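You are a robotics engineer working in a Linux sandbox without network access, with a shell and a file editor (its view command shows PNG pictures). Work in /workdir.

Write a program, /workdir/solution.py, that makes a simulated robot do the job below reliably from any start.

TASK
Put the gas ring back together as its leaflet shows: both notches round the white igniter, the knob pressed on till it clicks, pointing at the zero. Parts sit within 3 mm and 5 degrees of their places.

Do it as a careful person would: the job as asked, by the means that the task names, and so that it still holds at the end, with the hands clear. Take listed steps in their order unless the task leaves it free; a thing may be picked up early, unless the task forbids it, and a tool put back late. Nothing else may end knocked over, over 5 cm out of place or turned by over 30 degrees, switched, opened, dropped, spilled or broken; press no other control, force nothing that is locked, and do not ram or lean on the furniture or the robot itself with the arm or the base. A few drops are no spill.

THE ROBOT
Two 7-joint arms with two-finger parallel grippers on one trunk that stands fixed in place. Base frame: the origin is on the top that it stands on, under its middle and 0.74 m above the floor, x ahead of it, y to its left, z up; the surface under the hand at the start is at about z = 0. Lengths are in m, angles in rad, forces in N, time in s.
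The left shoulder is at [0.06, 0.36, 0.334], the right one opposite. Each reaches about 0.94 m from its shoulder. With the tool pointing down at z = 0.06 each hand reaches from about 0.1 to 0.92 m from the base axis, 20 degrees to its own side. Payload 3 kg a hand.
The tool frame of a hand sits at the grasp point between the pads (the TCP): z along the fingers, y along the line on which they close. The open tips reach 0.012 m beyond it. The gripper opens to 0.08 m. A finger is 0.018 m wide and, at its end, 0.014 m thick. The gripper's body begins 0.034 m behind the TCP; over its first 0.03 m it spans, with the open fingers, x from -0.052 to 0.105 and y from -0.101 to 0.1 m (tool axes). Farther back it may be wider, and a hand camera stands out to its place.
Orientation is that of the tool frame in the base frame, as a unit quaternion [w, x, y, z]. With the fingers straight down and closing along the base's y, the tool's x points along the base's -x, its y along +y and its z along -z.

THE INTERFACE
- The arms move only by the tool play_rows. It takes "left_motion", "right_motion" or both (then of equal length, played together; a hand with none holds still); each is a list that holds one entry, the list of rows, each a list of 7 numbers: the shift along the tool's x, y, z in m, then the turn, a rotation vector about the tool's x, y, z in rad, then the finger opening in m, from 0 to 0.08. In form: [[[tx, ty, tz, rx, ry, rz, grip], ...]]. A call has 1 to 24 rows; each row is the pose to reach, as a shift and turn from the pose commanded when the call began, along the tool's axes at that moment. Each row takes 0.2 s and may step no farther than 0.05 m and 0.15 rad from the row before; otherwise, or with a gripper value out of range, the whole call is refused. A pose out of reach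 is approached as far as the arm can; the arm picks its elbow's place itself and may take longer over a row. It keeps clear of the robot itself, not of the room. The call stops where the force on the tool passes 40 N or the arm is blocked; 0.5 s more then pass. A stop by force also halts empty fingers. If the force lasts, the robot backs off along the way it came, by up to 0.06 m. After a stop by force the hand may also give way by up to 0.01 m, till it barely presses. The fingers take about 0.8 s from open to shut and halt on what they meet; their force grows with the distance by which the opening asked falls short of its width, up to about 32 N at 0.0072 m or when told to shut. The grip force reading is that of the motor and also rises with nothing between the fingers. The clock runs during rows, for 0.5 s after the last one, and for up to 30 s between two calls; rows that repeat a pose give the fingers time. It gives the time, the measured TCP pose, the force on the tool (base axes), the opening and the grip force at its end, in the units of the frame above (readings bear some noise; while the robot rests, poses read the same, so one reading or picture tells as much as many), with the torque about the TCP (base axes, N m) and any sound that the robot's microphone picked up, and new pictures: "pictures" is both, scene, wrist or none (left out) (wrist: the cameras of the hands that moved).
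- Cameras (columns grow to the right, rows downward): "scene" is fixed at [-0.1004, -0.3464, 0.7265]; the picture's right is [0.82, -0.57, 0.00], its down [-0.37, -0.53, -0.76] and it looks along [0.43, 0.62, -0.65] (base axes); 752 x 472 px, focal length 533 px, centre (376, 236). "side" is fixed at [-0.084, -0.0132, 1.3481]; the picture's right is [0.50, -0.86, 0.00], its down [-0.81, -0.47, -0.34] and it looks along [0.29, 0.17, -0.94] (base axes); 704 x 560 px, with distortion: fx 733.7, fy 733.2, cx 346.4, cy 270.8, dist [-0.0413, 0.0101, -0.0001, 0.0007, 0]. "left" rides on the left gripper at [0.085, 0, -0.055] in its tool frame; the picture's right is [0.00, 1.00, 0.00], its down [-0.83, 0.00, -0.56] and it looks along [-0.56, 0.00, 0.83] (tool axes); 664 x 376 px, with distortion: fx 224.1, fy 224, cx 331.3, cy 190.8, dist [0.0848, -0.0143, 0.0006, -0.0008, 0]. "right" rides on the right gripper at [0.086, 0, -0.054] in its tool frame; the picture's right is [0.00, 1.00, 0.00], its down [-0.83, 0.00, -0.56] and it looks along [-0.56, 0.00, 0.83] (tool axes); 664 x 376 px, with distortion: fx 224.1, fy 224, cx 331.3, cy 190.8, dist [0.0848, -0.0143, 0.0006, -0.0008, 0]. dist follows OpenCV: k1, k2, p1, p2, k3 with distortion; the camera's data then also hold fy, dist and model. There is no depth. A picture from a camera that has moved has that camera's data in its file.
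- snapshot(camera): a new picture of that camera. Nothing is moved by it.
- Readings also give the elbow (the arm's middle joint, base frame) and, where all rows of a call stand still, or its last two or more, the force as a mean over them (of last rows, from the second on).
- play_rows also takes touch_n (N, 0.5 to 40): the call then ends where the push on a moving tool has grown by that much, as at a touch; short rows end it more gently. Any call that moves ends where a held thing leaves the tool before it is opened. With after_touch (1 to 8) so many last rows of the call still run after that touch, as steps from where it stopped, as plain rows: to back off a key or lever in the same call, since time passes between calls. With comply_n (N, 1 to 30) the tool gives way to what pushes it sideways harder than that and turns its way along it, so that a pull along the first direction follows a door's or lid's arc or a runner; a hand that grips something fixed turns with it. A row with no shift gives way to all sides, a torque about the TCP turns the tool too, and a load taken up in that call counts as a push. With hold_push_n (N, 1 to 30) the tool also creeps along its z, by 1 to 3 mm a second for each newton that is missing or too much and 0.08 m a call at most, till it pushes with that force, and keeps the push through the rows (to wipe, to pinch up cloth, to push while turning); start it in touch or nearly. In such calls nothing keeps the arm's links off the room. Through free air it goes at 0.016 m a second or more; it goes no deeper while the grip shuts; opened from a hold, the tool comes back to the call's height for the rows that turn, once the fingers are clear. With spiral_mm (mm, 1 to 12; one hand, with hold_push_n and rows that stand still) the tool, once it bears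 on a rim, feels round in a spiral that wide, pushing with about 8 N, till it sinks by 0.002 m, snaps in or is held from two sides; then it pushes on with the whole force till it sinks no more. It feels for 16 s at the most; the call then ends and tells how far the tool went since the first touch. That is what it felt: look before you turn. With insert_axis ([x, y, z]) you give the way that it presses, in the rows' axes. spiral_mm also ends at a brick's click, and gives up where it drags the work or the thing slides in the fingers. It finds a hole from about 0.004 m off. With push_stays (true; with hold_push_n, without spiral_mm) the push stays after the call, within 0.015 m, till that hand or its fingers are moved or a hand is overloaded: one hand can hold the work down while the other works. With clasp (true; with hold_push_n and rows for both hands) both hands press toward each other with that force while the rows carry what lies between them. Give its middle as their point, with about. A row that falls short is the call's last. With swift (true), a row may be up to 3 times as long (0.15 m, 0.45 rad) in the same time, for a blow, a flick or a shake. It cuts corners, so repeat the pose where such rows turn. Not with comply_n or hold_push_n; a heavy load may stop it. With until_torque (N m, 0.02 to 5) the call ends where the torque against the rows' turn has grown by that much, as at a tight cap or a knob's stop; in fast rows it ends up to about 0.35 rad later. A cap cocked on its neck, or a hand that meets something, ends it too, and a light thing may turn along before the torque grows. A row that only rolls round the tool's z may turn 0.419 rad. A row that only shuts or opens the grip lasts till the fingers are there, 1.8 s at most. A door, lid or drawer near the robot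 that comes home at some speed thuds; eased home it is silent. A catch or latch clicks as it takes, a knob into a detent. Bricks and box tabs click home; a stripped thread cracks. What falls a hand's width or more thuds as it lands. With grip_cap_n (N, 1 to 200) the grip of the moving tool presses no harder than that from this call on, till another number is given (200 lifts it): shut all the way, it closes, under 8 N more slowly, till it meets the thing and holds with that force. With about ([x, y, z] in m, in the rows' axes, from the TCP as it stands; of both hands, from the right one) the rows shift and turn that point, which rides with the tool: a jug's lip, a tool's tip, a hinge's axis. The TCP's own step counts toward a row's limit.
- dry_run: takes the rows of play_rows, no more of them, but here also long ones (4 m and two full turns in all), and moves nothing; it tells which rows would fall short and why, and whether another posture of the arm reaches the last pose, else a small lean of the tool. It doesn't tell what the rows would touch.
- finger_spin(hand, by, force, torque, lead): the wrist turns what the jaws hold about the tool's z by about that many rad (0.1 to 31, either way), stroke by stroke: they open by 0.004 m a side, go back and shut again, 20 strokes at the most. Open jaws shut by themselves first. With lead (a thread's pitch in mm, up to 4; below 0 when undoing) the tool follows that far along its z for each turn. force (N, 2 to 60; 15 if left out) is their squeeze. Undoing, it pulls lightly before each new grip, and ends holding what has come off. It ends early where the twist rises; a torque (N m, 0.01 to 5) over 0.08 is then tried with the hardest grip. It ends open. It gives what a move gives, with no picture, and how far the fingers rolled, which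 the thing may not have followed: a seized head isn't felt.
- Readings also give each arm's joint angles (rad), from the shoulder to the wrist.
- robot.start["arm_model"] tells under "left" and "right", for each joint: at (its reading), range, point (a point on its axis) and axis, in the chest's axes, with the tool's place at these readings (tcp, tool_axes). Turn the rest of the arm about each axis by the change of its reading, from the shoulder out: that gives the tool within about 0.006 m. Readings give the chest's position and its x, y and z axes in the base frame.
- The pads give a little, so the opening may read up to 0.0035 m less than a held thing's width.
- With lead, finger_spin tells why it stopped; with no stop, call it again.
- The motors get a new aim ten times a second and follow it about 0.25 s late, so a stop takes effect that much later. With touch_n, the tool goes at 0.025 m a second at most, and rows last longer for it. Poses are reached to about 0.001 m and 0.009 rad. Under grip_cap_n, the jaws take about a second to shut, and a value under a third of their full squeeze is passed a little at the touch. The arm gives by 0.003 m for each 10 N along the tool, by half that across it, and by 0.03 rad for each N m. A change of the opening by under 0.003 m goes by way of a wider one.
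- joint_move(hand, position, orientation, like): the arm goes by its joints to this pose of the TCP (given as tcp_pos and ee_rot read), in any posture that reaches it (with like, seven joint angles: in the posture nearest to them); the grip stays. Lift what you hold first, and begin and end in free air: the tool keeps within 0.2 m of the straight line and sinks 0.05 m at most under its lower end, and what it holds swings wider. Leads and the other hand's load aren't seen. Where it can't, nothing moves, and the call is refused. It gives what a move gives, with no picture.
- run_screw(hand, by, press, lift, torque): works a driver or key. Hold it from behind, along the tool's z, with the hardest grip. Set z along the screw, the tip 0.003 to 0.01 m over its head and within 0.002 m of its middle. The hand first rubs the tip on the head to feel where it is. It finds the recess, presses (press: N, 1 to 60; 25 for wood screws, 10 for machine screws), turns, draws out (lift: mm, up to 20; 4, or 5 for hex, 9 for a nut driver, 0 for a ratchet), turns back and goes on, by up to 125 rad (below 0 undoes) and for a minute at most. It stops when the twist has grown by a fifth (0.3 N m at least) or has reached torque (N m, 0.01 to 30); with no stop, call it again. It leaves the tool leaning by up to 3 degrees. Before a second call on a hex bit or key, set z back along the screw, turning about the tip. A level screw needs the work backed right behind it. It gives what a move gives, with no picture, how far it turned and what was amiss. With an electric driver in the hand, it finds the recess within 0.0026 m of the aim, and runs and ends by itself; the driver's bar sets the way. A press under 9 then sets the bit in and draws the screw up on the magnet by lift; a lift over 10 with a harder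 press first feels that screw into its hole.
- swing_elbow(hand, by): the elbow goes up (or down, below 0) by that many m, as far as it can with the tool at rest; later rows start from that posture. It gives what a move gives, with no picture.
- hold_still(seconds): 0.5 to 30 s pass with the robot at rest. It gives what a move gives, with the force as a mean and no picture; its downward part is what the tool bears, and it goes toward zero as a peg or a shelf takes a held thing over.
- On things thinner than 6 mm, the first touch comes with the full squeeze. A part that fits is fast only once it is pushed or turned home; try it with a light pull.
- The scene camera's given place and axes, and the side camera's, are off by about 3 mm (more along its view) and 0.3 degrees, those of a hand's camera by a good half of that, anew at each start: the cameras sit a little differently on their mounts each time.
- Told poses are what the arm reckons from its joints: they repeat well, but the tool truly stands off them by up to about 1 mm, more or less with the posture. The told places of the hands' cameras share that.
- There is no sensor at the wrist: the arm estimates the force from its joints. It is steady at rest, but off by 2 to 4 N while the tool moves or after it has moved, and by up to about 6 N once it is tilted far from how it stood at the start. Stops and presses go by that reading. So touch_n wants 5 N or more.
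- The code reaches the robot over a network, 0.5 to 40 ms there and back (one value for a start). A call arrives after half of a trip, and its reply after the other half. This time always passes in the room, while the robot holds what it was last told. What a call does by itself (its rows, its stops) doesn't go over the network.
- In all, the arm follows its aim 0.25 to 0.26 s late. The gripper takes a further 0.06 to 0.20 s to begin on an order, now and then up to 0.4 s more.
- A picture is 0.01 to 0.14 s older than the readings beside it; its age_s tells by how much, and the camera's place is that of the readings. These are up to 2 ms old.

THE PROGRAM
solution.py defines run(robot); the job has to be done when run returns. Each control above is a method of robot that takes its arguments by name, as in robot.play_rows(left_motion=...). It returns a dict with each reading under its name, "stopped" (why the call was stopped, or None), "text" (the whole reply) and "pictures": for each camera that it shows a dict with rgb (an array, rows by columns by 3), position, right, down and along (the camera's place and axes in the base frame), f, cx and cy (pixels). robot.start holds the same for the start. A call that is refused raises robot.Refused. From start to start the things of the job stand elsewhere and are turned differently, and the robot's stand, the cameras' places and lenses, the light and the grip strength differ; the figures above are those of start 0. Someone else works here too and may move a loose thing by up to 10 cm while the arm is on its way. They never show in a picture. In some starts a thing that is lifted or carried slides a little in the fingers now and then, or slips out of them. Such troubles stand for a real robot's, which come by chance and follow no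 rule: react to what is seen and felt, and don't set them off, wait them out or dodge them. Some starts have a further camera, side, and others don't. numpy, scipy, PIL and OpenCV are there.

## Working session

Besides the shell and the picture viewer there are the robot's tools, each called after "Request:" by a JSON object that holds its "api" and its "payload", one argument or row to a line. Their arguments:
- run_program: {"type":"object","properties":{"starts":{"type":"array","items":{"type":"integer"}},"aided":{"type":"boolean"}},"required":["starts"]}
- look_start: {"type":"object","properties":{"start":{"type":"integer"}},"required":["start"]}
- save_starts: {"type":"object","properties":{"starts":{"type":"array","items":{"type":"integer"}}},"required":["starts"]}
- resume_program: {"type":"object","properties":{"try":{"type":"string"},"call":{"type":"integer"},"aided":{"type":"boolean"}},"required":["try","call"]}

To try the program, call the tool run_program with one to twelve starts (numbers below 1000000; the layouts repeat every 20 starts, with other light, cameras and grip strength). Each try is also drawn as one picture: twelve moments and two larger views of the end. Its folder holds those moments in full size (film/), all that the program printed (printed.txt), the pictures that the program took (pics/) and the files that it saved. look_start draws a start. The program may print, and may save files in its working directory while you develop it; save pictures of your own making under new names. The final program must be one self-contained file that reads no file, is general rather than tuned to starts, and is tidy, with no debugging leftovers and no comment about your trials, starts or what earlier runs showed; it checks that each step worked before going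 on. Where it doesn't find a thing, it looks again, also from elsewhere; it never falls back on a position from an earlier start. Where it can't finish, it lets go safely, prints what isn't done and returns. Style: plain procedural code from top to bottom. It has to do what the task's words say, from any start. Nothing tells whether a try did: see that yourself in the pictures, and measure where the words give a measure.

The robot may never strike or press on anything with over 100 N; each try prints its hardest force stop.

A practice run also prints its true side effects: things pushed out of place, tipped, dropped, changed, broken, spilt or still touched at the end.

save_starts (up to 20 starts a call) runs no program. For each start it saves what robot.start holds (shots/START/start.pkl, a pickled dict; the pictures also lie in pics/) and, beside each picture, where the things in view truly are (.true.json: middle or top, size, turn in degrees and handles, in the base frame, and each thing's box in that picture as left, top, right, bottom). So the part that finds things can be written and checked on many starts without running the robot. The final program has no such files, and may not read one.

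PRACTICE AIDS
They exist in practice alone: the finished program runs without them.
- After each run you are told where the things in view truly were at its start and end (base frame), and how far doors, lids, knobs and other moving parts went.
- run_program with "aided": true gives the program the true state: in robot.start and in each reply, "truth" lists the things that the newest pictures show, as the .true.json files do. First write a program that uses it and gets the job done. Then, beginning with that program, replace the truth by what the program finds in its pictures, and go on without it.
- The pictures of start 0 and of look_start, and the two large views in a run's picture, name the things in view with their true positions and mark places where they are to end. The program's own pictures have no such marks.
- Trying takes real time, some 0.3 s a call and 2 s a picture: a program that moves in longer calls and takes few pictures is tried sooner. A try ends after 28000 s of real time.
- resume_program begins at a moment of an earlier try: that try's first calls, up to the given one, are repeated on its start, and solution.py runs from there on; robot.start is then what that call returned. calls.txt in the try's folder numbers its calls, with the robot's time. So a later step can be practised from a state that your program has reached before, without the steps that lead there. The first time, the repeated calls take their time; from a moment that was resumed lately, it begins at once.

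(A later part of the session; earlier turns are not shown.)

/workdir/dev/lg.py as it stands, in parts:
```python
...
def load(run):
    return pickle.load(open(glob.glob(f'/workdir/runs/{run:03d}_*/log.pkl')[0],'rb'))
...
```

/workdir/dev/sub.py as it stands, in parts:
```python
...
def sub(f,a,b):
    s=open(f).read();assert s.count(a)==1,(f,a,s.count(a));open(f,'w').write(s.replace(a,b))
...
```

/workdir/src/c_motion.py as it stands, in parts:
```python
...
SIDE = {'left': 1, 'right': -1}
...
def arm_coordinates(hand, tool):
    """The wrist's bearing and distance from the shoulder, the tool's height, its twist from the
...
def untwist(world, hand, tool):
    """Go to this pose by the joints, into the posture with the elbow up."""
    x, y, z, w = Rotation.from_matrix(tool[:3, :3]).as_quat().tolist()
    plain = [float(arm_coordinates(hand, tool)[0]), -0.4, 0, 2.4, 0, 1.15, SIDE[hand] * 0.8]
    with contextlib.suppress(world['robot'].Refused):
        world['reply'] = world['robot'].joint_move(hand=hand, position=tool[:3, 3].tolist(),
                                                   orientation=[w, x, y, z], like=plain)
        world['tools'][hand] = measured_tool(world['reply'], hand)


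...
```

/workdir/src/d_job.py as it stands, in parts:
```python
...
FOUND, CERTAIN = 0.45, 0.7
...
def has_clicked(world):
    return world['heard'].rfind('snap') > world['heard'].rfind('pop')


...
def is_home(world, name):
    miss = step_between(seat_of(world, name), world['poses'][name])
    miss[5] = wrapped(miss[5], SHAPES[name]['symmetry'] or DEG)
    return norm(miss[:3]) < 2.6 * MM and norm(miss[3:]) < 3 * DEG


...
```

```bash
cd /workdir && sed -n 360,710p src/d_job.py; cat dev/hooks.py; cat dev/build.sh; cat dev/sub.py
```

```text
def plan_drag(world, name):
    """A plan to hook a fingertip into a ring that lies too tight to be gripped."""
    pose = world['poses'][name]
    plans = [{'name': name, 'hand': hand, 'grasp': grasp['tool'], 'width': grasp['width'],
              'aim': 'drag', 'target': pose, 'turn': np.eye(4), 'cost': cost - kind[0] / 10}
             for (hand, kind), choices in rate_grasps(world, name, pose, grip='hook').items()
             for cost, grasp in choices if kind[0] > 10]
    return first_workable(world, name, plans)


def plan_step(world, name):
    """A plan that takes a part to its seat or, where that is awkward, to a better place first."""
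    seat = seat_of(world, name)
    picks = rate_grasps(world, name, world['poses'][name])
    places = rate_grasps(world, name, seat, seated=True)
    plans = pair_grasps(name, picks, places, 'seat', seat)
    plan = first_workable(world, name, [plan for plan in plans if plan['cost'] < AWKWARD])
    if plan is None:
        places = within_reach(world, name, places, seat)
        plans = pair_grasps(name, picks, places, 'seat', seat) + detours(world, name, picks, places)
        plan = first_workable(world, name, plans)
    if plan is None and name in ('crown', 'collar'):
        plan = plan_drag(world, name)
    return plan


def plan_turn_over(world, shape):
    """A plan that tips a toppled part toward upright or, failing that, takes it into the open."""
    picks = rate_grasps(world, shape, world['poses'][shape])
    pitch, height = TIPPING[shape]
    tipped = frame(pitch=pitch * DEG)
    tipped[2, 3] = height * MM - apply(tipped, SHAPES[shape]['edges'][:, :3])[:, 2].min()
    spots = [spot for spot in free_spots(world, shape) if spot[0, 0] == 1]
    for lie, spot in itertools.product((tipped, np.eye(4)), spots[:3]):
        targets = [spot @ frame(yaw=yaw * DEG) @ lie for yaw in range(0, 360, 30)]
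        plans = [plan for target in targets for plan in
                 pair_grasps(shape, picks, rate_grasps(world, shape, target), 'table', target)]
        plan = first_workable(world, shape, plans)
        if plan:
            return plan
    return None


# ---------------------------------------------------------------- picking and placing

# Where a part that doesn't go in is tried next, in mm along and across the camera's view.
NUDGES = ((0, 0), (0, 0), (1, 0), (-1, 0), (0, 1), (0, -1))
ATTEMPTS = 12


def is_holding(world, plan):
    return world['holding'] and abs(world['reply'][plan['hand'] + '_width'] - plan['width']) < 5 * MM


def close_in(world, plan):
    """Bring the open fingers round a part in stages, looking at each. Returns the part's pose,
    or None if it isn't where it was thought to be or the hand met something.
    """
    name, hand, grasp = plan['name'], plan['hand'], plan['grasp']
    planned = guess = world['poses'][name]
    others = others_than(world, name)
    world['openings'][hand] = min(OPEN, plan['width'] + PICK_SLACK)
    if not travel(world, hand, raised(planned @ grasp, HOVER)):
        world['mishaps'].append((hand, planned @ grasp))
        return None
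    views = []
    for height in (0.028, 0.0, None):
        views.append(look(world, hand))
        pose, quality = fit(name, views[-1:], guess, LYING, others)
        turned, lead = turn_to_marks(name, views, pose, others)
        change = step_between(guess, turned if lead > 0.3 else pose)
        guess = guess @ pose_of_step(change * [1, 1, 0, 0, 0, 1])
        pose, _ = fit(name, views, guess, LYING, others)
        if quality < 0.35 or abs(shift_between(name, planned, pose)).max() > 0.012:
            break
        if height is None:
            return pose
        ease(world, hand, raised(pose @ grasp, height))
        if world['tools'][hand][2, 3] > (pose @ grasp)[2, 3] + height + 2.5 * MM:
            world['mishaps'].append((hand, pose @ grasp))
            break
    move(world, {hand: [views[0]['tool']]}, stride=0.012)
    return None


def drag(world, plan):
    """Draw a ring toward the middle of the hand by closing the finger that is hooked into it."""
    hand = plan['hand']
    if close_in(world, plan) is not None:
        ease(world, hand, raised(world['tools'][hand], -3 * MM), stride=0.7 * MM)
        for opening in (0.06, 0.04, 0.02, 0.012):
            set_fingers(world, hand, opening)
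        rise(world, hand, HOVER)


def let_go(world, hand):
    """Open the fingers and draw back; returns two views from the way up."""
    set_fingers(world, hand, world['reply'][hand + '_width'] + RELEASE_SLACK)
    world['holding'], world['last seen'] = False, world['tools'][hand][:3, 3]
    views = []
    for height in (0.035, 0.05):
        rise(world, hand, height)
        world['openings'][hand] = OPEN
        views.append(look(world, hand))
    return views


def set_down(world, hand, depth=0.3):
    """Lower what the hand holds by touch onto whatever is under it, and let go."""
    tool = world['tools'][hand]
    ease(world, hand, raised(tool, -min(depth, tool[2, 3] - 0.014)), stride=2.5 * MM)
    let_go(world, hand)


def sight_load(world, plan, view):
    """See how the part now sits in the fingers; tells whether it is still well held."""
    name, gripped = plan['name'], plan['gripped']
    others, guess = others_than(world, name), view['tool'] @ gripped
    steady, steady_quality = fit(name, [view], guess, FIRM, others, inv(gripped))
    slid, slid_quality = recognise(name, [view], guess, SLID, others, inv(gripped))
    turned = name in MARKED and abs(step_between(steady, slid)[5]) > 4 * DEG
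    has_slid = slid_quality > steady_quality + (0 if turned else 0.07)
    held = inv(view['tool']) @ (slid if has_slid else steady)
    slide = step_between(plan['grasp'], inv(held))
    if (not is_holding(world, plan) or max(slid_quality, steady_quality) < 0.25
            or norm(slide[:3]) > 12 * MM or norm(slide[3:]) > 25 * DEG):
        return False
    plan['held'], plan['gripped'] = held, held if has_slid else gripped
    view['load'] = {name: view['tool'] @ held}
    return True


def pick(world, plan):
    """Grip and lift a part, and note its pose in the tool frame as plan['held']; tells whether
    that worked. Round parts are held gently, so that they can't be squeezed out.
    """
    name, hand = plan['name'], plan['hand']
    pose = close_in(world, plan)
    if pose is None:
        return False
    set_fingers(world, hand, 0, FULL_SQUEEZE if name in LOPSIDED else GENTLE_SQUEEZE)
    world['holding'], world['heard'] = True, ''
    view = look(world, hand)
    pose, quality = fit(name, [view], pose, GRIPPED, others_than(world, name),
                        inv(pose) @ view['tool'])
    plan['held'] = plan['gripped'] = inv(view['tool']) @ pose
    if not is_holding(world, plan) or quality < 0.3:
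        world['mishaps'].append((hand, view['tool']))
        let_go(world, hand)
    elif not (rise(world, hand, LIFT) and sight_load(world, plan, look(world, hand))):
        if world['holding']:
            set_down(world, hand, world['tools'][hand][2, 3] - view['tool'][2, 3])
    return world['holding']


def carry(world, plan, pose):
    """Take the lifted part to this pose; tells whether it arrived in the fingers."""
    hand, held = plan['hand'], plan['held']
    path = loaded_route(world, plan, held, world['tools'][hand], pose @ inv(held))
    return follow(world, hand, path, 0.03) and is_holding(world, plan)


def watch(world, plan, views):
    """Add a view of the held part over the stove to the list; tells whether both were seen."""
    views.append(look(world, plan['hand']))
    recent = views[:2] + views[2:][-2:]
    world['poses'].pop(plan['name'], None)
    if not sight_load(world, plan, views[-1]) or not sight_stove(world, recent):
        return False
    if plan['name'] == 'star':
        world['poses']['support'], _ = fit('support', recent, seat_of(world, 'support'), KNOWN,
                                           others_than(world, 'support'))
    world['poses'].update(views[-1]['load'])
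    return True


def goal_of(world, plan):
    return seat_of(world, plan['name']) @ plan['turn']


def release_height(world, plan):
    """How far above its seat the part is when the hand has no more room to go down."""
    points = hand_points(plan['width'], plan['width'] + RELEASE_SLACK)
    cloud = apply(goal_of(world, plan) @ inv(plan['held']), points)
    depth = overlaps(obstacles(world, plan['name'], 2.5 * MM), cloud).max()
    return np.clip(depth, 0, STEPS[plan['name']]['drop'] * MM)


def line_up(world, plan, views, heights):
    """Bring the held part to these heights in mm over where it enters its seat, correcting by
    sight, and stay at the last till it is well over it. Tells whether it was seen all the way.
    """
    name = plan['name']
    for height in heights + heights[-1:] * 3:
        lift = max(STEPS[name]['entry'] * MM, release_height(world, plan)) + height * MM
        ease(world, plan['hand'], raised(goal_of(world, plan), lift) @ inv(plan['held']))
        if not watch(world, plan, views):
            return False
        miss = shift_between(name, raised(goal_of(world, plan), lift), world['poses'][name])
        if height == heights[-1] and abs(miss).max() < 1.2 * MM:
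            break
    return True


def has_clicked(world):
    return world['heard'].rfind('snap') > world['heard'].rfind('pop')


def press_knob(world, hand):
    """Press the knob on, a little harder each time; tells whether it clicked."""
    for _ in range(3):
        if not has_clicked(world):
            ease(world, hand, raised(world['tools'][hand], -3 * MM), stride=0.6 * MM)
    return has_clicked(world)


def lower(world, plan, nudge):
    """Lower the lined-up part by touch; tells whether it is home."""
    name, hand, held = plan['name'], plan['hand'], plan['held']
    goal, stop = goal_of(world, plan), release_height(world, plan)
    tool = goal @ inv(held)
    tool[:2, 3] += tool[:2, :2] @ nudge * MM
    heights = [max(stop, STEPS[name]['entry'] * MM) + 1.5 * MM]
    heights += [(stop or -0.5 * MM) + rest * MM for rest in (1.5, 1, 0.5, 0)]
    set_fingers(world, hand, 0)
    move(world, {hand: [raised(tool, height) for height in heights]}, stride=2 * MM, touch_n=8)
    view = look(world, hand)
    pose, quality = fit(name, [view], view['tool'] @ held, SEATED, others_than(world, name))
    gap = shift_between(name, goal, pose)[:, 2].max() - stop
    if name == 'knob':
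        return gap < 7 * MM and press_knob(world, hand)
    return quality > 0.25 and gap < 3.2 * MM


def place(world, plan):
    """Take the held part to its seat; tells whether it got home."""
    views = []
    over = raised(goal_of(world, plan), STEPS[plan['name']]['entry'] * MM + LIFT)
    if not carry(world, plan, over) or not watch(world, plan, views):
        return False
    for attempt, nudge in enumerate(NUDGES):
        if not line_up(world, plan, views, (8, 3) if attempt else (20, 10, 5, 3)):
            return False
        if lower(world, plan, nudge):
            return True
        rise(world, plan['hand'], 8 * MM)
    return False


def lay_down(world, plan, pose):
    """Put the lifted part down at this pose; tells whether it got there."""
    hand = plan['hand']
    if not carry(world, plan, raised(pose, LIFT)):
        return False
    sight_load(world, plan, look(world, hand))
    if ease(world, hand, raised(pose, 3 * MM) @ inv(plan['held'])):
        ease(world, hand, raised(pose, -0.5 * MM) @ inv(plan['held']), stride=0.7 * MM)
    let_go(world, hand)
    return True


def is_home(world, name):
    miss = step_between(seat_of(world, name), world['poses'][name])
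    miss[5] = wrapped(miss[5], SHAPES[name]['symmetry'] or DEG)
    return norm(miss[:3]) < 2.6 * MM and norm(miss[3:]) < 3 * DEG


def is_seated(world, name, views):
    """Whether these views show the part on its seat."""
    if not views:
        return False
    world['poses'][name] = seat_of(world, name)
    sight_stove(world, views)
    locate = recognise if name == 'knob' else fit
    world['poses'][name], quality = locate(name, views, seat_of(world, name), SEATED,
                                           others_than(world, name))
    return quality > FOUND and is_home(world, name) and (name != 'knob' or has_clicked(world))


def carry_out(world, plan):
    """Do what the plan says; tells whether the part is on its seat after it."""
    name, hand = plan['name'], plan['hand']
    origin, target = world['poses'][name], plan['target'] @ plan['turn']
    if plan['aim'] == 'drag':
        drag(world, plan)
    elif not pick(world, plan):
        return False
    elif plan['aim'] == 'table':
        lay_down(world, plan, target)
    elif place(world, plan):
        return (is_seated(world, name, let_go(world, hand))
                or is_seated(world, name, look_round(world, target[:3, 3], 3)))
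    if is_holding(world, plan):
        world['mishaps'].append((hand, target @ plan['grasp']))
        if not (rise(world, hand, LIFT) and lay_down(world, plan, origin)) and world['holding']:
            set_down(world, hand)
        world['poses'][name] = origin
        find_stove_again(world)
    return False


def fit_part(world, name):
    """Do one step of the leaflet, trying again where it goes wrong; tells whether it is done."""
    world['mishaps'], world['last seen'] = [], world['poses']['stove'][:3, 3]
    for _ in range(ATTEMPTS):
        shape = name if name in world['poses'] else search(world, name)
        if shape is None:
            return False
        if shape == name != 'knob' and is_home(world, name):
            return True
        world['last seen'] = world['poses'][shape][:3, 3]
        plan = plan_step(world, name) if shape == name else plan_turn_over(world, shape)
        if plan and carry_out(world, plan):
            return True
        world['poses'].pop(shape, None)
    return False


def assemble(world):
    if survey(world):
        for name in STEPS:
            if not fit_part(world, name):
                break
            world['done'].append(name)


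def run(robot):
    world = {'robot': robot, 'reply': robot.start, 'heard': '', 'holding': False,
             'poses': {}, 'done': [], 'openings': dict.fromkeys(HANDS, OPEN),
             'tools': {hand: measured_tool(robot.start, hand) for hand in HANDS},
             'mounts': dict.fromkeys(HANDS, CAMERA_MOUNT)}
    try:
        assemble(world)
    except robot.Refused as refusal:
        print('The robot refused a move:', refusal)
    for hand in sorted(HANDS, key=lambda hand: world['tools'][hand][2, 3]):
        if world['holding'] and not world['openings'][hand]:
            set_down(world, hand)
        if 'room' in world:
            park(world, hand)
    missing = [name for name in STEPS if name not in world['done']]
    print('Not fitted: ' + ', '.join(missing) if missing else 'The gas ring is back together.')


# ================= dev hooks
import pickle as _pk, sys as _sys, time as _time, traceback as _tb
_NM={'stove':'gas ring','pan':'drip pan','crown':'burner crown','cap':'burner cap','support':'pan support','star':'coffee pot star','collar':'knob collar','knob':'gas knob'}
_D={'views':[],'fits':[],'log':[],'name':'stove','w':None,'plans':[]}
def _log(*a):
    w=_D['w'];_D['log'].append('%5.0f '%(w['reply']['clock'] if w and 'reply' in w else 0)+' '.join(str(x) for x in a))
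def _p6(p):
    e=Rotation.from_matrix(p[:3,:3]).as_euler('ZYX')/DEG
    return '(%.1f %.1f %.1f|%.1f %.1f %.1f)'%(*(p[:3,3]/MM),*e)
def _s6(a,b): return '[%.2f %.2f %.2f|%.2f %.2f %.2f]'%tuple(step_between(a,b)/SPREAD_UNITS)
class _Spy:
    def __init__(s,r): s.r=r;s.start=r.start;s.Refused=r.Refused;s.n=0
    def __getattr__(s,k):
        f=getattr(s.r,k)
        def g(**kw):
            r=f(**kw);s.n+=1
            if k=='snapshot':
                if 'heard' in r['text']: _log('CALL',s.n,'snapshot',r['text'][:200])
                _D.update({'ring':t['centre'] for t in r.get('truth',[]) if t['name']=='gas ring'})
                _D['truth']=[t for t in r.get('truth',[]) if t['name']==_NM[_D['name']]]
            elif k=='dry_run':
                if 'short' in r['text']: _log('DRY',r['text'][:330])
            else:
                ex=[l for l in r['text'].split('\n') if l and 'joints allow' not in l and 'stops so far' not in l and not l.startswith(('clock','left_','right_','chest'))]
                h='left' if 'left_motion' in kw or kw.get('hand')=='left' else 'right'
                if ex or r['stopped']: _log('CALL',s.n,k,h,r[h+'_ft_force'],r[h+'_width'],' | '.join(ex)[:400])
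            return r
        return g
def _wrap(fn,after):
    f=globals()[fn]
    def g(*a,**k):
        r=f(*a,**k);after(r,*a,**k);return r
    globals()[fn]=g
def _a_look(v,w,h):
    _D['w']=w;v['id']=len(_D['views']);v['truth']=_D.get('truth');v['call']=w['robot'].n
    _D['views'].append(v)
def _tr(v): return ' '.join('T(%s y%s t%s z%s)'%(t['centre'][:2],t['yaw'],t['tilt'],t['foot_top_z'][0]) for t in v.get('truth') or [])
def _a_fit(r,name,views,pose,spread,others,axes=None,calibrate=False):
    who=_sys._getframe(2).f_code.co_name
    if who in ('recognise','<genexpr>','<listcomp>'): return
    _D['fits'].append((who,name,[v['id'] for v in views],pose,r[0],r[1],dict(others)))
    _log('  f%d'%(len(_D['fits'])-1),who,name,'v%d/%d'%(views[-1]['id'],len(views)),'q%.2f'%r[1],_s6(pose,r[0]),_p6(r[0]) if who in('pick','close_in','survey') else '',_tr(views[-1]) if who in('pick','close_in') else '')
    if calibrate: _log('MOUNT',*[_s6(CAMERA_MOUNT,views[0]['mounts'][h]) for h in HANDS])
def _a_rec(r,name,views,pose,spread,others,*a):
    who=_sys._getframe(2).f_code.co_name
    if who in('detect','judge_guess','novelty'): return
    _D['fits'].append((who,name,[v['id'] for v in views],pose,r[0],r[1],dict(others)))
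    _log('  f%d'%(len(_D['fits'])-1),who,name,'v%d/%d'%(views[-1]['id'],len(views)),'q%.2f'%r[1],_s6(pose,r[0]),_tr(views[-1]))
def _a_detect(r,name,views,low,high,others,*a,**k):
    if r[0] is not None: _D['fits'].append(('detect',name,[v['id'] for v in best_views(name,views,r[0],others,3)],r[0],r[0],r[1],dict(others)))
    _log('  f%d'%(len(_D['fits'])-1),'detect',name,'q%.2f'%r[1],_p6(r[0]) if r[0] is not None else None)
def _a_sight(r,w,name,views,spot,reach):
    if not r: return _log('  sightings none')
    q,sh,p=r[0];_D['fits'].append(('sightings',sh,[v['id'] for v in views],p,p,q,dict(w['poses'])))
    _log('  f%d'%(len(_D['fits'])-1),'sightings',sh.replace(' ','_'),'v%d'%views[0]['id'],'q%.2f'%q,_p6(p),max((_tr(v) for v in views),key=len),' '.join('%s:%.2f'%(s[:4],q) for q,s,x in r[1:] if q>.3 and (s!=sh or norm(x[:3,3]-p[:3,3])>.02))[:40])
def _a_plan(r,w,name,*a):
    if r is None: return _log('PLAN',name,None)
    h,g,goal=r['hand'],r['grasp'],r['target']@r['turn'];f=lambda t:'r%.3f tw%.0f yaw%.0f'%(arm_coordinates(h,t)[1],arm_coordinates(h,t)[3]/DEG,np.arctan2(-t[1,0],-t[0,0])/DEG)
    _log('PLAN',name.replace(' ','_'),h,'call',w['robot'].n,'pitch %.0f'%(arm_coordinates(h,goal@g)[4]/DEG+.3),f(w['poses'][name]@g),'->',f(goal@g),'cost %.1f'%r['cost'],_p6(goal),'w%.0f'%(r['width']/MM),'J'+','.join('%.1f'%a for a in w['reply'][h+'_joint angles']),r['aim'])
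def _a_watch(r,w,plan,views):
    name=plan['name']
    if not r: return _log(' WATCH lost',w['reply'][plan['hand']+'_width'])
    e='';t=_D['views'][-1].get('truth')
    if t and 'ring' in _D:
        rel=apply(inv(w['poses']['stove'])@w['poses'][name],np.array([0,0,SHAPES[name]['top']/2]))
        tr=np.array(t[0]['centre'])-[_D['ring'][0]+.016,_D['ring'][1],0]
        e='ERR %.1f %.1f %.1f y%.0f t%.0f'%(*((rel-[-tr[1],tr[0],tr[2]])/MM),t[0]['yaw'],t[0]['tilt'])
    old=plan.get('_held');plan['_held']=plan['held'];d=abs(shift_between(name,old,plan['held'])).max()
    _log(' watch',name,'c%d'%w['robot'].n,_p6(inv(goal_of(w,plan))@w['poses'][name]),'SLIDE '+_s6(np.eye(4),plan['held']@inv(old)) if d>1.5*MM else '',e)
def _a_pick(r,w,p):
    p['_held']=p.get('held');h=p['hand']
    _log('PICK',p['name'].replace(' ','_'),_s6(p['grasp'],inv(p['held'])) if r else None,w['reply'][h+'_width'],w['reply'][h+'_gripper_force'])
_wrap('look',_a_look);_wrap('fit',_a_fit);_wrap('recognise',_a_rec);_wrap('detect',_a_detect);_wrap('plan_step',_a_plan);_wrap('plan_turn_over',_a_plan);_wrap('sightings',_a_sight);_wrap('watch',_a_watch);_wrap('pick',_a_pick)
_wrap('lower',lambda r,w,p,*a:_log('LOWER',p['name'],bool(r),_tr(_D['views'][-1])))
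_wrap('carry',lambda r,w,p,*a:r or _log('CARRYFAIL',_p6(w['tools'][p['hand']])[:18],w['reply'][p['hand']+'_width']))
_wrap('lay_down',lambda r,w,p,*a:_log('LAID',r))
_wrap('search',lambda r,w,n,*a:_log('SEARCH',r,_p6(w['poses'][r]) if r else '',_tr(_D['views'][-1])))
_wrap('is_seated',lambda r,w,n,*a:_log('LETGO',n,bool(r),_p6(inv(seat_of(w,n))@w['poses'][n]) if n in w['poses'] else None))
_ut=untwist
def untwist(w,h,t):
    j=lambda:','.join('%.1f'%a for a in w['reply'][h+'_joint angles']);a=j();z=w['tools'][h][2,3];_ut(w,h,t);_log('UNTW',h[0],'z%.2f'%z,a,'>',j())
_fp=fit_part
def fit_part(w,name):
    _D['name']=name;r=_fp(w,name);_log('DONE',name,r);return r
_run=run
def run(robot):
    t=_time.process_time()
    try: _run(_Spy(robot))
    except Exception: _log('EXC',_tb.format_exc());print('EXC')
    finally:
        _log('END cpu %.0f'%(_time.process_time()-t))
        open('log.txt','w').write('\n'.join(_D['log'])+'\n')
        w=_D['w'] or {}
        _pk.dump({'views':[{k:x for k,x in dict(v,image=v['image'].astype(np.float16)).items() if k not in('mounts','open')} for v in _D['views']],'fits':_D['fits'],'mounts':w.get('mounts'),'room':w.get('room'),'poses':w.get('poses'),'first poses':w.get('first poses'),'nfirst':len(w.get('first views',[]))},open('dev.pkl','wb'))
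#!/bin/bash
cd /workdir
if [ "$1" = final ]; then cat src/[a-d]_*.py > solution.py; else cat src/[a-d]_*.py dev/hooks.py $1 > solution.py; fi
python -c "import runpy;runpy.run_path('solution.py')" && wc -l solution.py
A,B,C,D=['/workdir/src/'+n for n in('a_geometry.py','b_vision.py','c_motion.py','d_job.py')];H='/workdir/dev/hooks.py'
def sub(f,a,b):
    s=open(f).read();assert s.count(a)==1,(f,a,s.count(a));open(f,'w').write(s.replace(a,b))
def func(f,name,text):
    import re
    s=open(f).read();m=re.search(r'^def '+name+r'\(.*?(?=^\n\n\S|\Z)',s,re.S|re.M);assert m,name
    open(f,'w').write(s[:m.start()]+(text.strip('\n')+'\n' if text else '')+s[m.end()+(0 if text else 2):])
```

```bash
cd /workdir && ls shots | head -3; python -c "
import pickle,glob
s=pickle.load(open(glob.glob('shots/*/start.pkl')[0],'rb'))
import pprint
for h in ('left','right'):
    m=s['arm_model'][h]
    print(h)
    pprint.pprint(m,width=200,compact=True)
"; ls runs; cat dev/sum.py
```

```text
0
1
10
left
{'at': [0.07645, -0.08517, 0.39898, 2.23263, 0.0391, 0.98698, 0.4496],
 'axis': [[0.0, 0.0, -1.0], [0.0763, 0.9971, 0.0], [0.0847, -0.0065, -0.9964], [0.4563, 0.8892, 0.033], [-0.7509, 0.3649, 0.5505], [0.4373, 0.8993, 0.0004], [-0.001, 0.0, 1.0]],
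 'point': [[0.06, 0.36, 0.0], [0.06, 0.36, 0.0], [0.0332, 0.3621, 0.3149], [0.1063, 0.3243, 0.3214], [0.434, 0.1614, 0.1788], [0.434, 0.1614, 0.1788], [0.5133, 0.1229, 0.0719]],
 'range': [[-2.86234, 2.86234], [-1.72788, 1.72788], [-2.86234, 2.86234], [0.10472, 3.03687], [-2.86234, 2.86234], [-0.57596, 3.12414], [-3.64774, 2.07694]],
 'slides': [False, False, False, False, False, False, False],
 'tcp': [0.5134, 0.1229, -0.0281],
 'tool_axes': [[-1.0, 0.003, -0.001], [0.003, 1.0, 0.0], [0.001, 0.0, -1.0]]}
right
{'at': [0.15708, -0.2522, 0.13299, 2.44381, 0.04067, 0.94841, 0.2625],
 'axis': [[0.0, 0.0, 1.0], [-0.1564, 0.9877, 0.0], [-0.2465, -0.039, 0.9683], [-0.2818, 0.9589, -0.0331], [0.7847, 0.2105, -0.5831], [-0.2592, 0.9658, -0.0001], [0.0, -0.0001, -1.0]],
 'point': [[0.06, -0.36, 0.0], [0.06, -0.36, 0.0], [-0.0179, -0.3723, 0.306], [0.0586, -0.3491, 0.3264], [0.4055, -0.2526, 0.1695], [0.4055, -0.2526, 0.1695], [0.4904, -0.2298, 0.0625]],
 'range': [[-2.86234, 2.86234], [-1.72788, 1.72788], [-2.86234, 2.86234], [0.10472, 3.03687], [-2.86234, 2.86234], [-0.57596, 3.12414], [-3.64774, 2.07694]],
 'slides': [False, False, False, False, False, False, False],
 'tcp': [0.4904, -0.2298, -0.0375],
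 'tool_axes': [[-1.0, 0.0003, 0.0], [0.0003, 1.0, -0.0001], [0.0, -0.0001, -1.0]]}
002_start7
003_start7
004_start14
005_start14
006_start0
006_start11
006_start12
006_start13
006_start14
006_start7
007_start15
008_start3
009_start0
009_start1
009_start11
009_start13
009_start14
009_start5
010_start1
011_start0
011_start1
011_start10
011_start11
011_start2
011_start5
012_start0
013_start1
013_start10
013_start12
013_start4
013_start6
013_start7
013_start8
013_start9
014_start1
015_start1
016_start10
016_start12
016_start15
016_start4
016_start6
016_start7
016_start8
016_start9
017_start15
018_start12
019_start1
019_start16
019_start17
019_start18
019_start19
019_start2
019_start8
019_start9
import sys,glob,re
for d in sorted(glob.glob(f'/workdir/runs/{int(sys.argv[1]):03d}_start*'),key=lambda d:int(d.split('start')[1])):
    if len(sys.argv)>2 and d.split('start')[1] not in sys.argv[2:]: continue
    print('=====',d.split('/')[-1]);cur='';last='';n=0
    for l in open(d+'/log.txt'):
        t=l[6:].strip();w=t.split()
        if not w: continue
        if w[0]=='PLAN': cur+=' |'+(f" {w[2][0].upper()} c{w[4]} p{w[6]} {w[13]} ${w[15]}" if len(w)>5 else t)+(' RELAY'+w[-1] if w[-1] in('table','drag') else '');n=0
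        elif w[0]=='watch':
            n+=1;last=t[t.index('ERR')+4:] if 'ERR' in t else ''
            if 'SLIDE' in t: cur+=' '+re.search(r'SLIDE \[.*?\]',t).group(0)
        elif w[0]=='LOWER': cur+=f' n{n} e({last})'+('' if w[2]=='True' else ' NOTHOME');n=0
        elif w[0]=='LETGO': cur+=' go'+' '.join(w[3:])+q+('' if w[2]=='True' else ' BAD')
        elif w[0]=='DONE':
            if w[2]!='True' or re.search('NO|SL|SE|BAD|RELAY|CARRY|WATCH| D\\d|<\\d+ [^st]|thud',cur) or len(sys.argv)>2: print(w[1],cur,'' if w[2]=='True' else 'FAILED')
            cur=''
        elif w[0]=='PICK': cur+=' NOPICK' if w[2]=='None' else ''
        elif w[0]=='CALL':
            k=[x for x in ('left the tool','snap','pop','thud','as much as was asked','out of reach','blocked') if x in t]
            cur+=' <'+w[1]+' '+(','.join(k).replace('as much as was asked','touch') or t[20:200])+'>'
        elif w[0]=='DRY': cur+=' D'+re.search(r'\(row (\d+)',t).group(1)+('A' if 'other arm' in t else 'B' if 'body' in t else 'S' if 'stretch' in t else 'J')
        elif re.match(r'f\d+',w[0]):
            q=' '+w[4] if w[1]!='detect' else ''
            if w[1]=='detect': cur+=f' {w[2][:3]}{w[3][2:]}'
        elif w[0]=='MOUNT': pass
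        elif w[0]=='END': print(cur,l.strip())
        elif w[0]=='SEARCH': cur+=' SE'+q+(' '+t[7:] if ' 0.0|' not in t or 'upt' in t or 'edge' in t else '')
        else: cur+=' '+t[:200]
```

```bash
cd /workdir && cat > /tmp/e.py <<'E'
exec(open('dev/sub.py').read())
sub(C,"plain = [float(arm_coordinates(hand, tool)[0]), -0.4, 0, 2.4, 0, 1.15, SIDE[hand] * 0.8]","plain = [-SIDE[hand] * float(arm_coordinates(hand, tool)[0]), -0.4, 0, 2.4, 0, 1.15, -0.8]")
sub(D,"""    return quality > FOUND and is_home(world, name) and (name != 'knob' or has_clicked(world))""",
"""    if name == 'knob':
        return quality > 0.33 and is_home(world, name) and has_clicked(world)
    return quality > FOUND and is_home(world, name)""")
E
python /tmp/e.py && dev/build.sh
```

```text
1781 solution.py
```

Request:
{"api": "run_program", "payload": {
  "starts": [2],
  "aided": true
}}

```text
start 2: the program ran to its end; ended at 460 s after 322 calls; force stops 0; side effects: none; picture: runs/020_start2/film.png
truly, at the start (base frame, m): drip pan middle [0.119, -0.212, 0.007], turned 84.0 degrees; burner crown middle [0.399, 0.121, 0.011], turned 147.0 degrees; burner cap middle [0.496, 0.275, 0.007], turned 65.0 degrees; pan support middle [0.253, 0.169, 0.025], turned -177.0 degrees; coffee pot star middle [0.431, -0.236, 0.006], turned 112.0 degrees; knob collar middle [0.548, -0.279, 0.004], turned 90.0 degrees; gas knob middle [0.608, -0.344, 0.011], turned -74.0 degrees; tall peg middle [0.37, -0.443, 0.062], turned 90.0 degrees; short peg middle [0.414, -0.443, 0.041], turned 90.0 degrees; tall peg middle [0.282, -0.443, 0.062], turned 90.0 degrees; tall peg middle [0.414, -0.487, 0.062], turned 90.0 degrees; short peg middle [0.326, -0.443, 0.041], turned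 90.0 degrees; gas ring leaflet middle [0.632, -0.021, 0.133], turned -88.0 degrees; short peg middle [0.37, -0.487, 0.041], turned 90.0 degrees; tall peg middle [0.282, -0.487, 0.062], turned 90.0 degrees; short peg middle [0.326, -0.487, 0.041], turned 90.0 degrees
truly, at the end (base frame, m): drip pan middle [0.362, -0.04, 0.065], turned -88.0 degrees; burner crown middle [0.361, -0.04, 0.075], turned -90.0 degrees; burner cap middle [0.362, -0.04, 0.086], turned 65.0 degrees; pan support middle [0.362, -0.04, 0.083], turned -180.0 degrees; coffee pot star middle [0.363, -0.04, 0.106], turned -180.0 degrees; knob collar middle [0.243, -0.041, 0.062], turned 36.0 degrees; gas knob middle [0.243, -0.04, 0.078], turned -90.0 degrees; tall peg middle [0.414, -0.487, 0.062], turned 90.0 degrees; tall peg middle [0.37, -0.443, 0.062], turned 90.0 degrees; short peg middle [0.414, -0.443, 0.041], turned 90.0 degrees; short peg middle [0.37, -0.487, 0.041], turned 90.0 degrees; short peg middle [0.326, -0.443, 0.041], turned 90.0 degrees; tall peg middle [0.282, -0.443, 0.062], turned 90.0 degrees; short peg middle [0.326, -0.487, 0.041], turned 90.0 degrees; tall peg middle [0.282, -0.487, 0.062], turned 90.0 degrees; roof knob middle [0.426, 0.41, 0.009], turned 90.0 degrees
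The gas ring is back together.
```

```bash
cd /workdir && python dev/sum.py 20 2 | cut -c1-900; grep -n "UNTW" runs/020_start2/log.txt
```

```text
===== 020_start2
pan  sto.65 sup.94 pan.70 sta.73 cap.87 cro.78 col.82 kno.93 | L c51 p14 yaw-180 $3.5 SLIDE [4.22 -0.10 -3.79|1.08 -3.28 -2.60] n5 e(0.2 0.1 -1.0 y-88 t0) go(0.4 0.6 -0.2|0.5 0.0 -0.1) q0.76 
crown  | L c86 p0 yaw30 $5.7 n5 e(0.1 0.5 0.2 y-90 t0) go(-0.3 -0.8 -0.4|0.0 -0.1 -0.1) q0.77 
cap  | L c118 p0 yaw-60 $2.2 n5 e(-0.0 -0.5 0.1 y64 t1) go(0.1 -0.2 0.2|-0.0 0.0 0.1) q0.81 
support  | R c154 p0 yaw90 $0.6 <179 touch> n5 e(-0.2 -0.1 -0.2 y180 t0) NOTHOME SLIDE [-0.49 -0.00 3.97|-0.12 0.69 0.01] n2 e(-0.3 -0.0 -0.6 y-180 t0) go(-0.4 0.3 -0.5|0.2 -0.1 -0.0) q0.75 
star  | R c195 p0 yaw135 $1.4 n5 e(-0.2 0.0 -0.0 y-180 t0) go(0.3 0.4 0.5|0.1 -0.1 0.2) q0.67 
collar  | R c226 p-14 yaw0 $4.7 <239 left the tool> CARRYFAIL (546.8 -279.0 55.0 0.0 SE q0.81 | R c252 p0 yaw15 $1.9 <276 touch> n5 e(-0.5 0.1 0.6 y36 t1) go(0.5 -0.2 0.3|-0.0 0.2 0.3) q0.76 
knob  | R c284 p0 yaw30 $0.8 <309 touch> <311 touch> <312 touch> <313 snap,touch> n5 e(0.1 0.1 -0.4 y-90 t0) go(0.0 -0.0 0.2|0.2 0.2 -0.2) q0.63 
 460 END cpu 48
```

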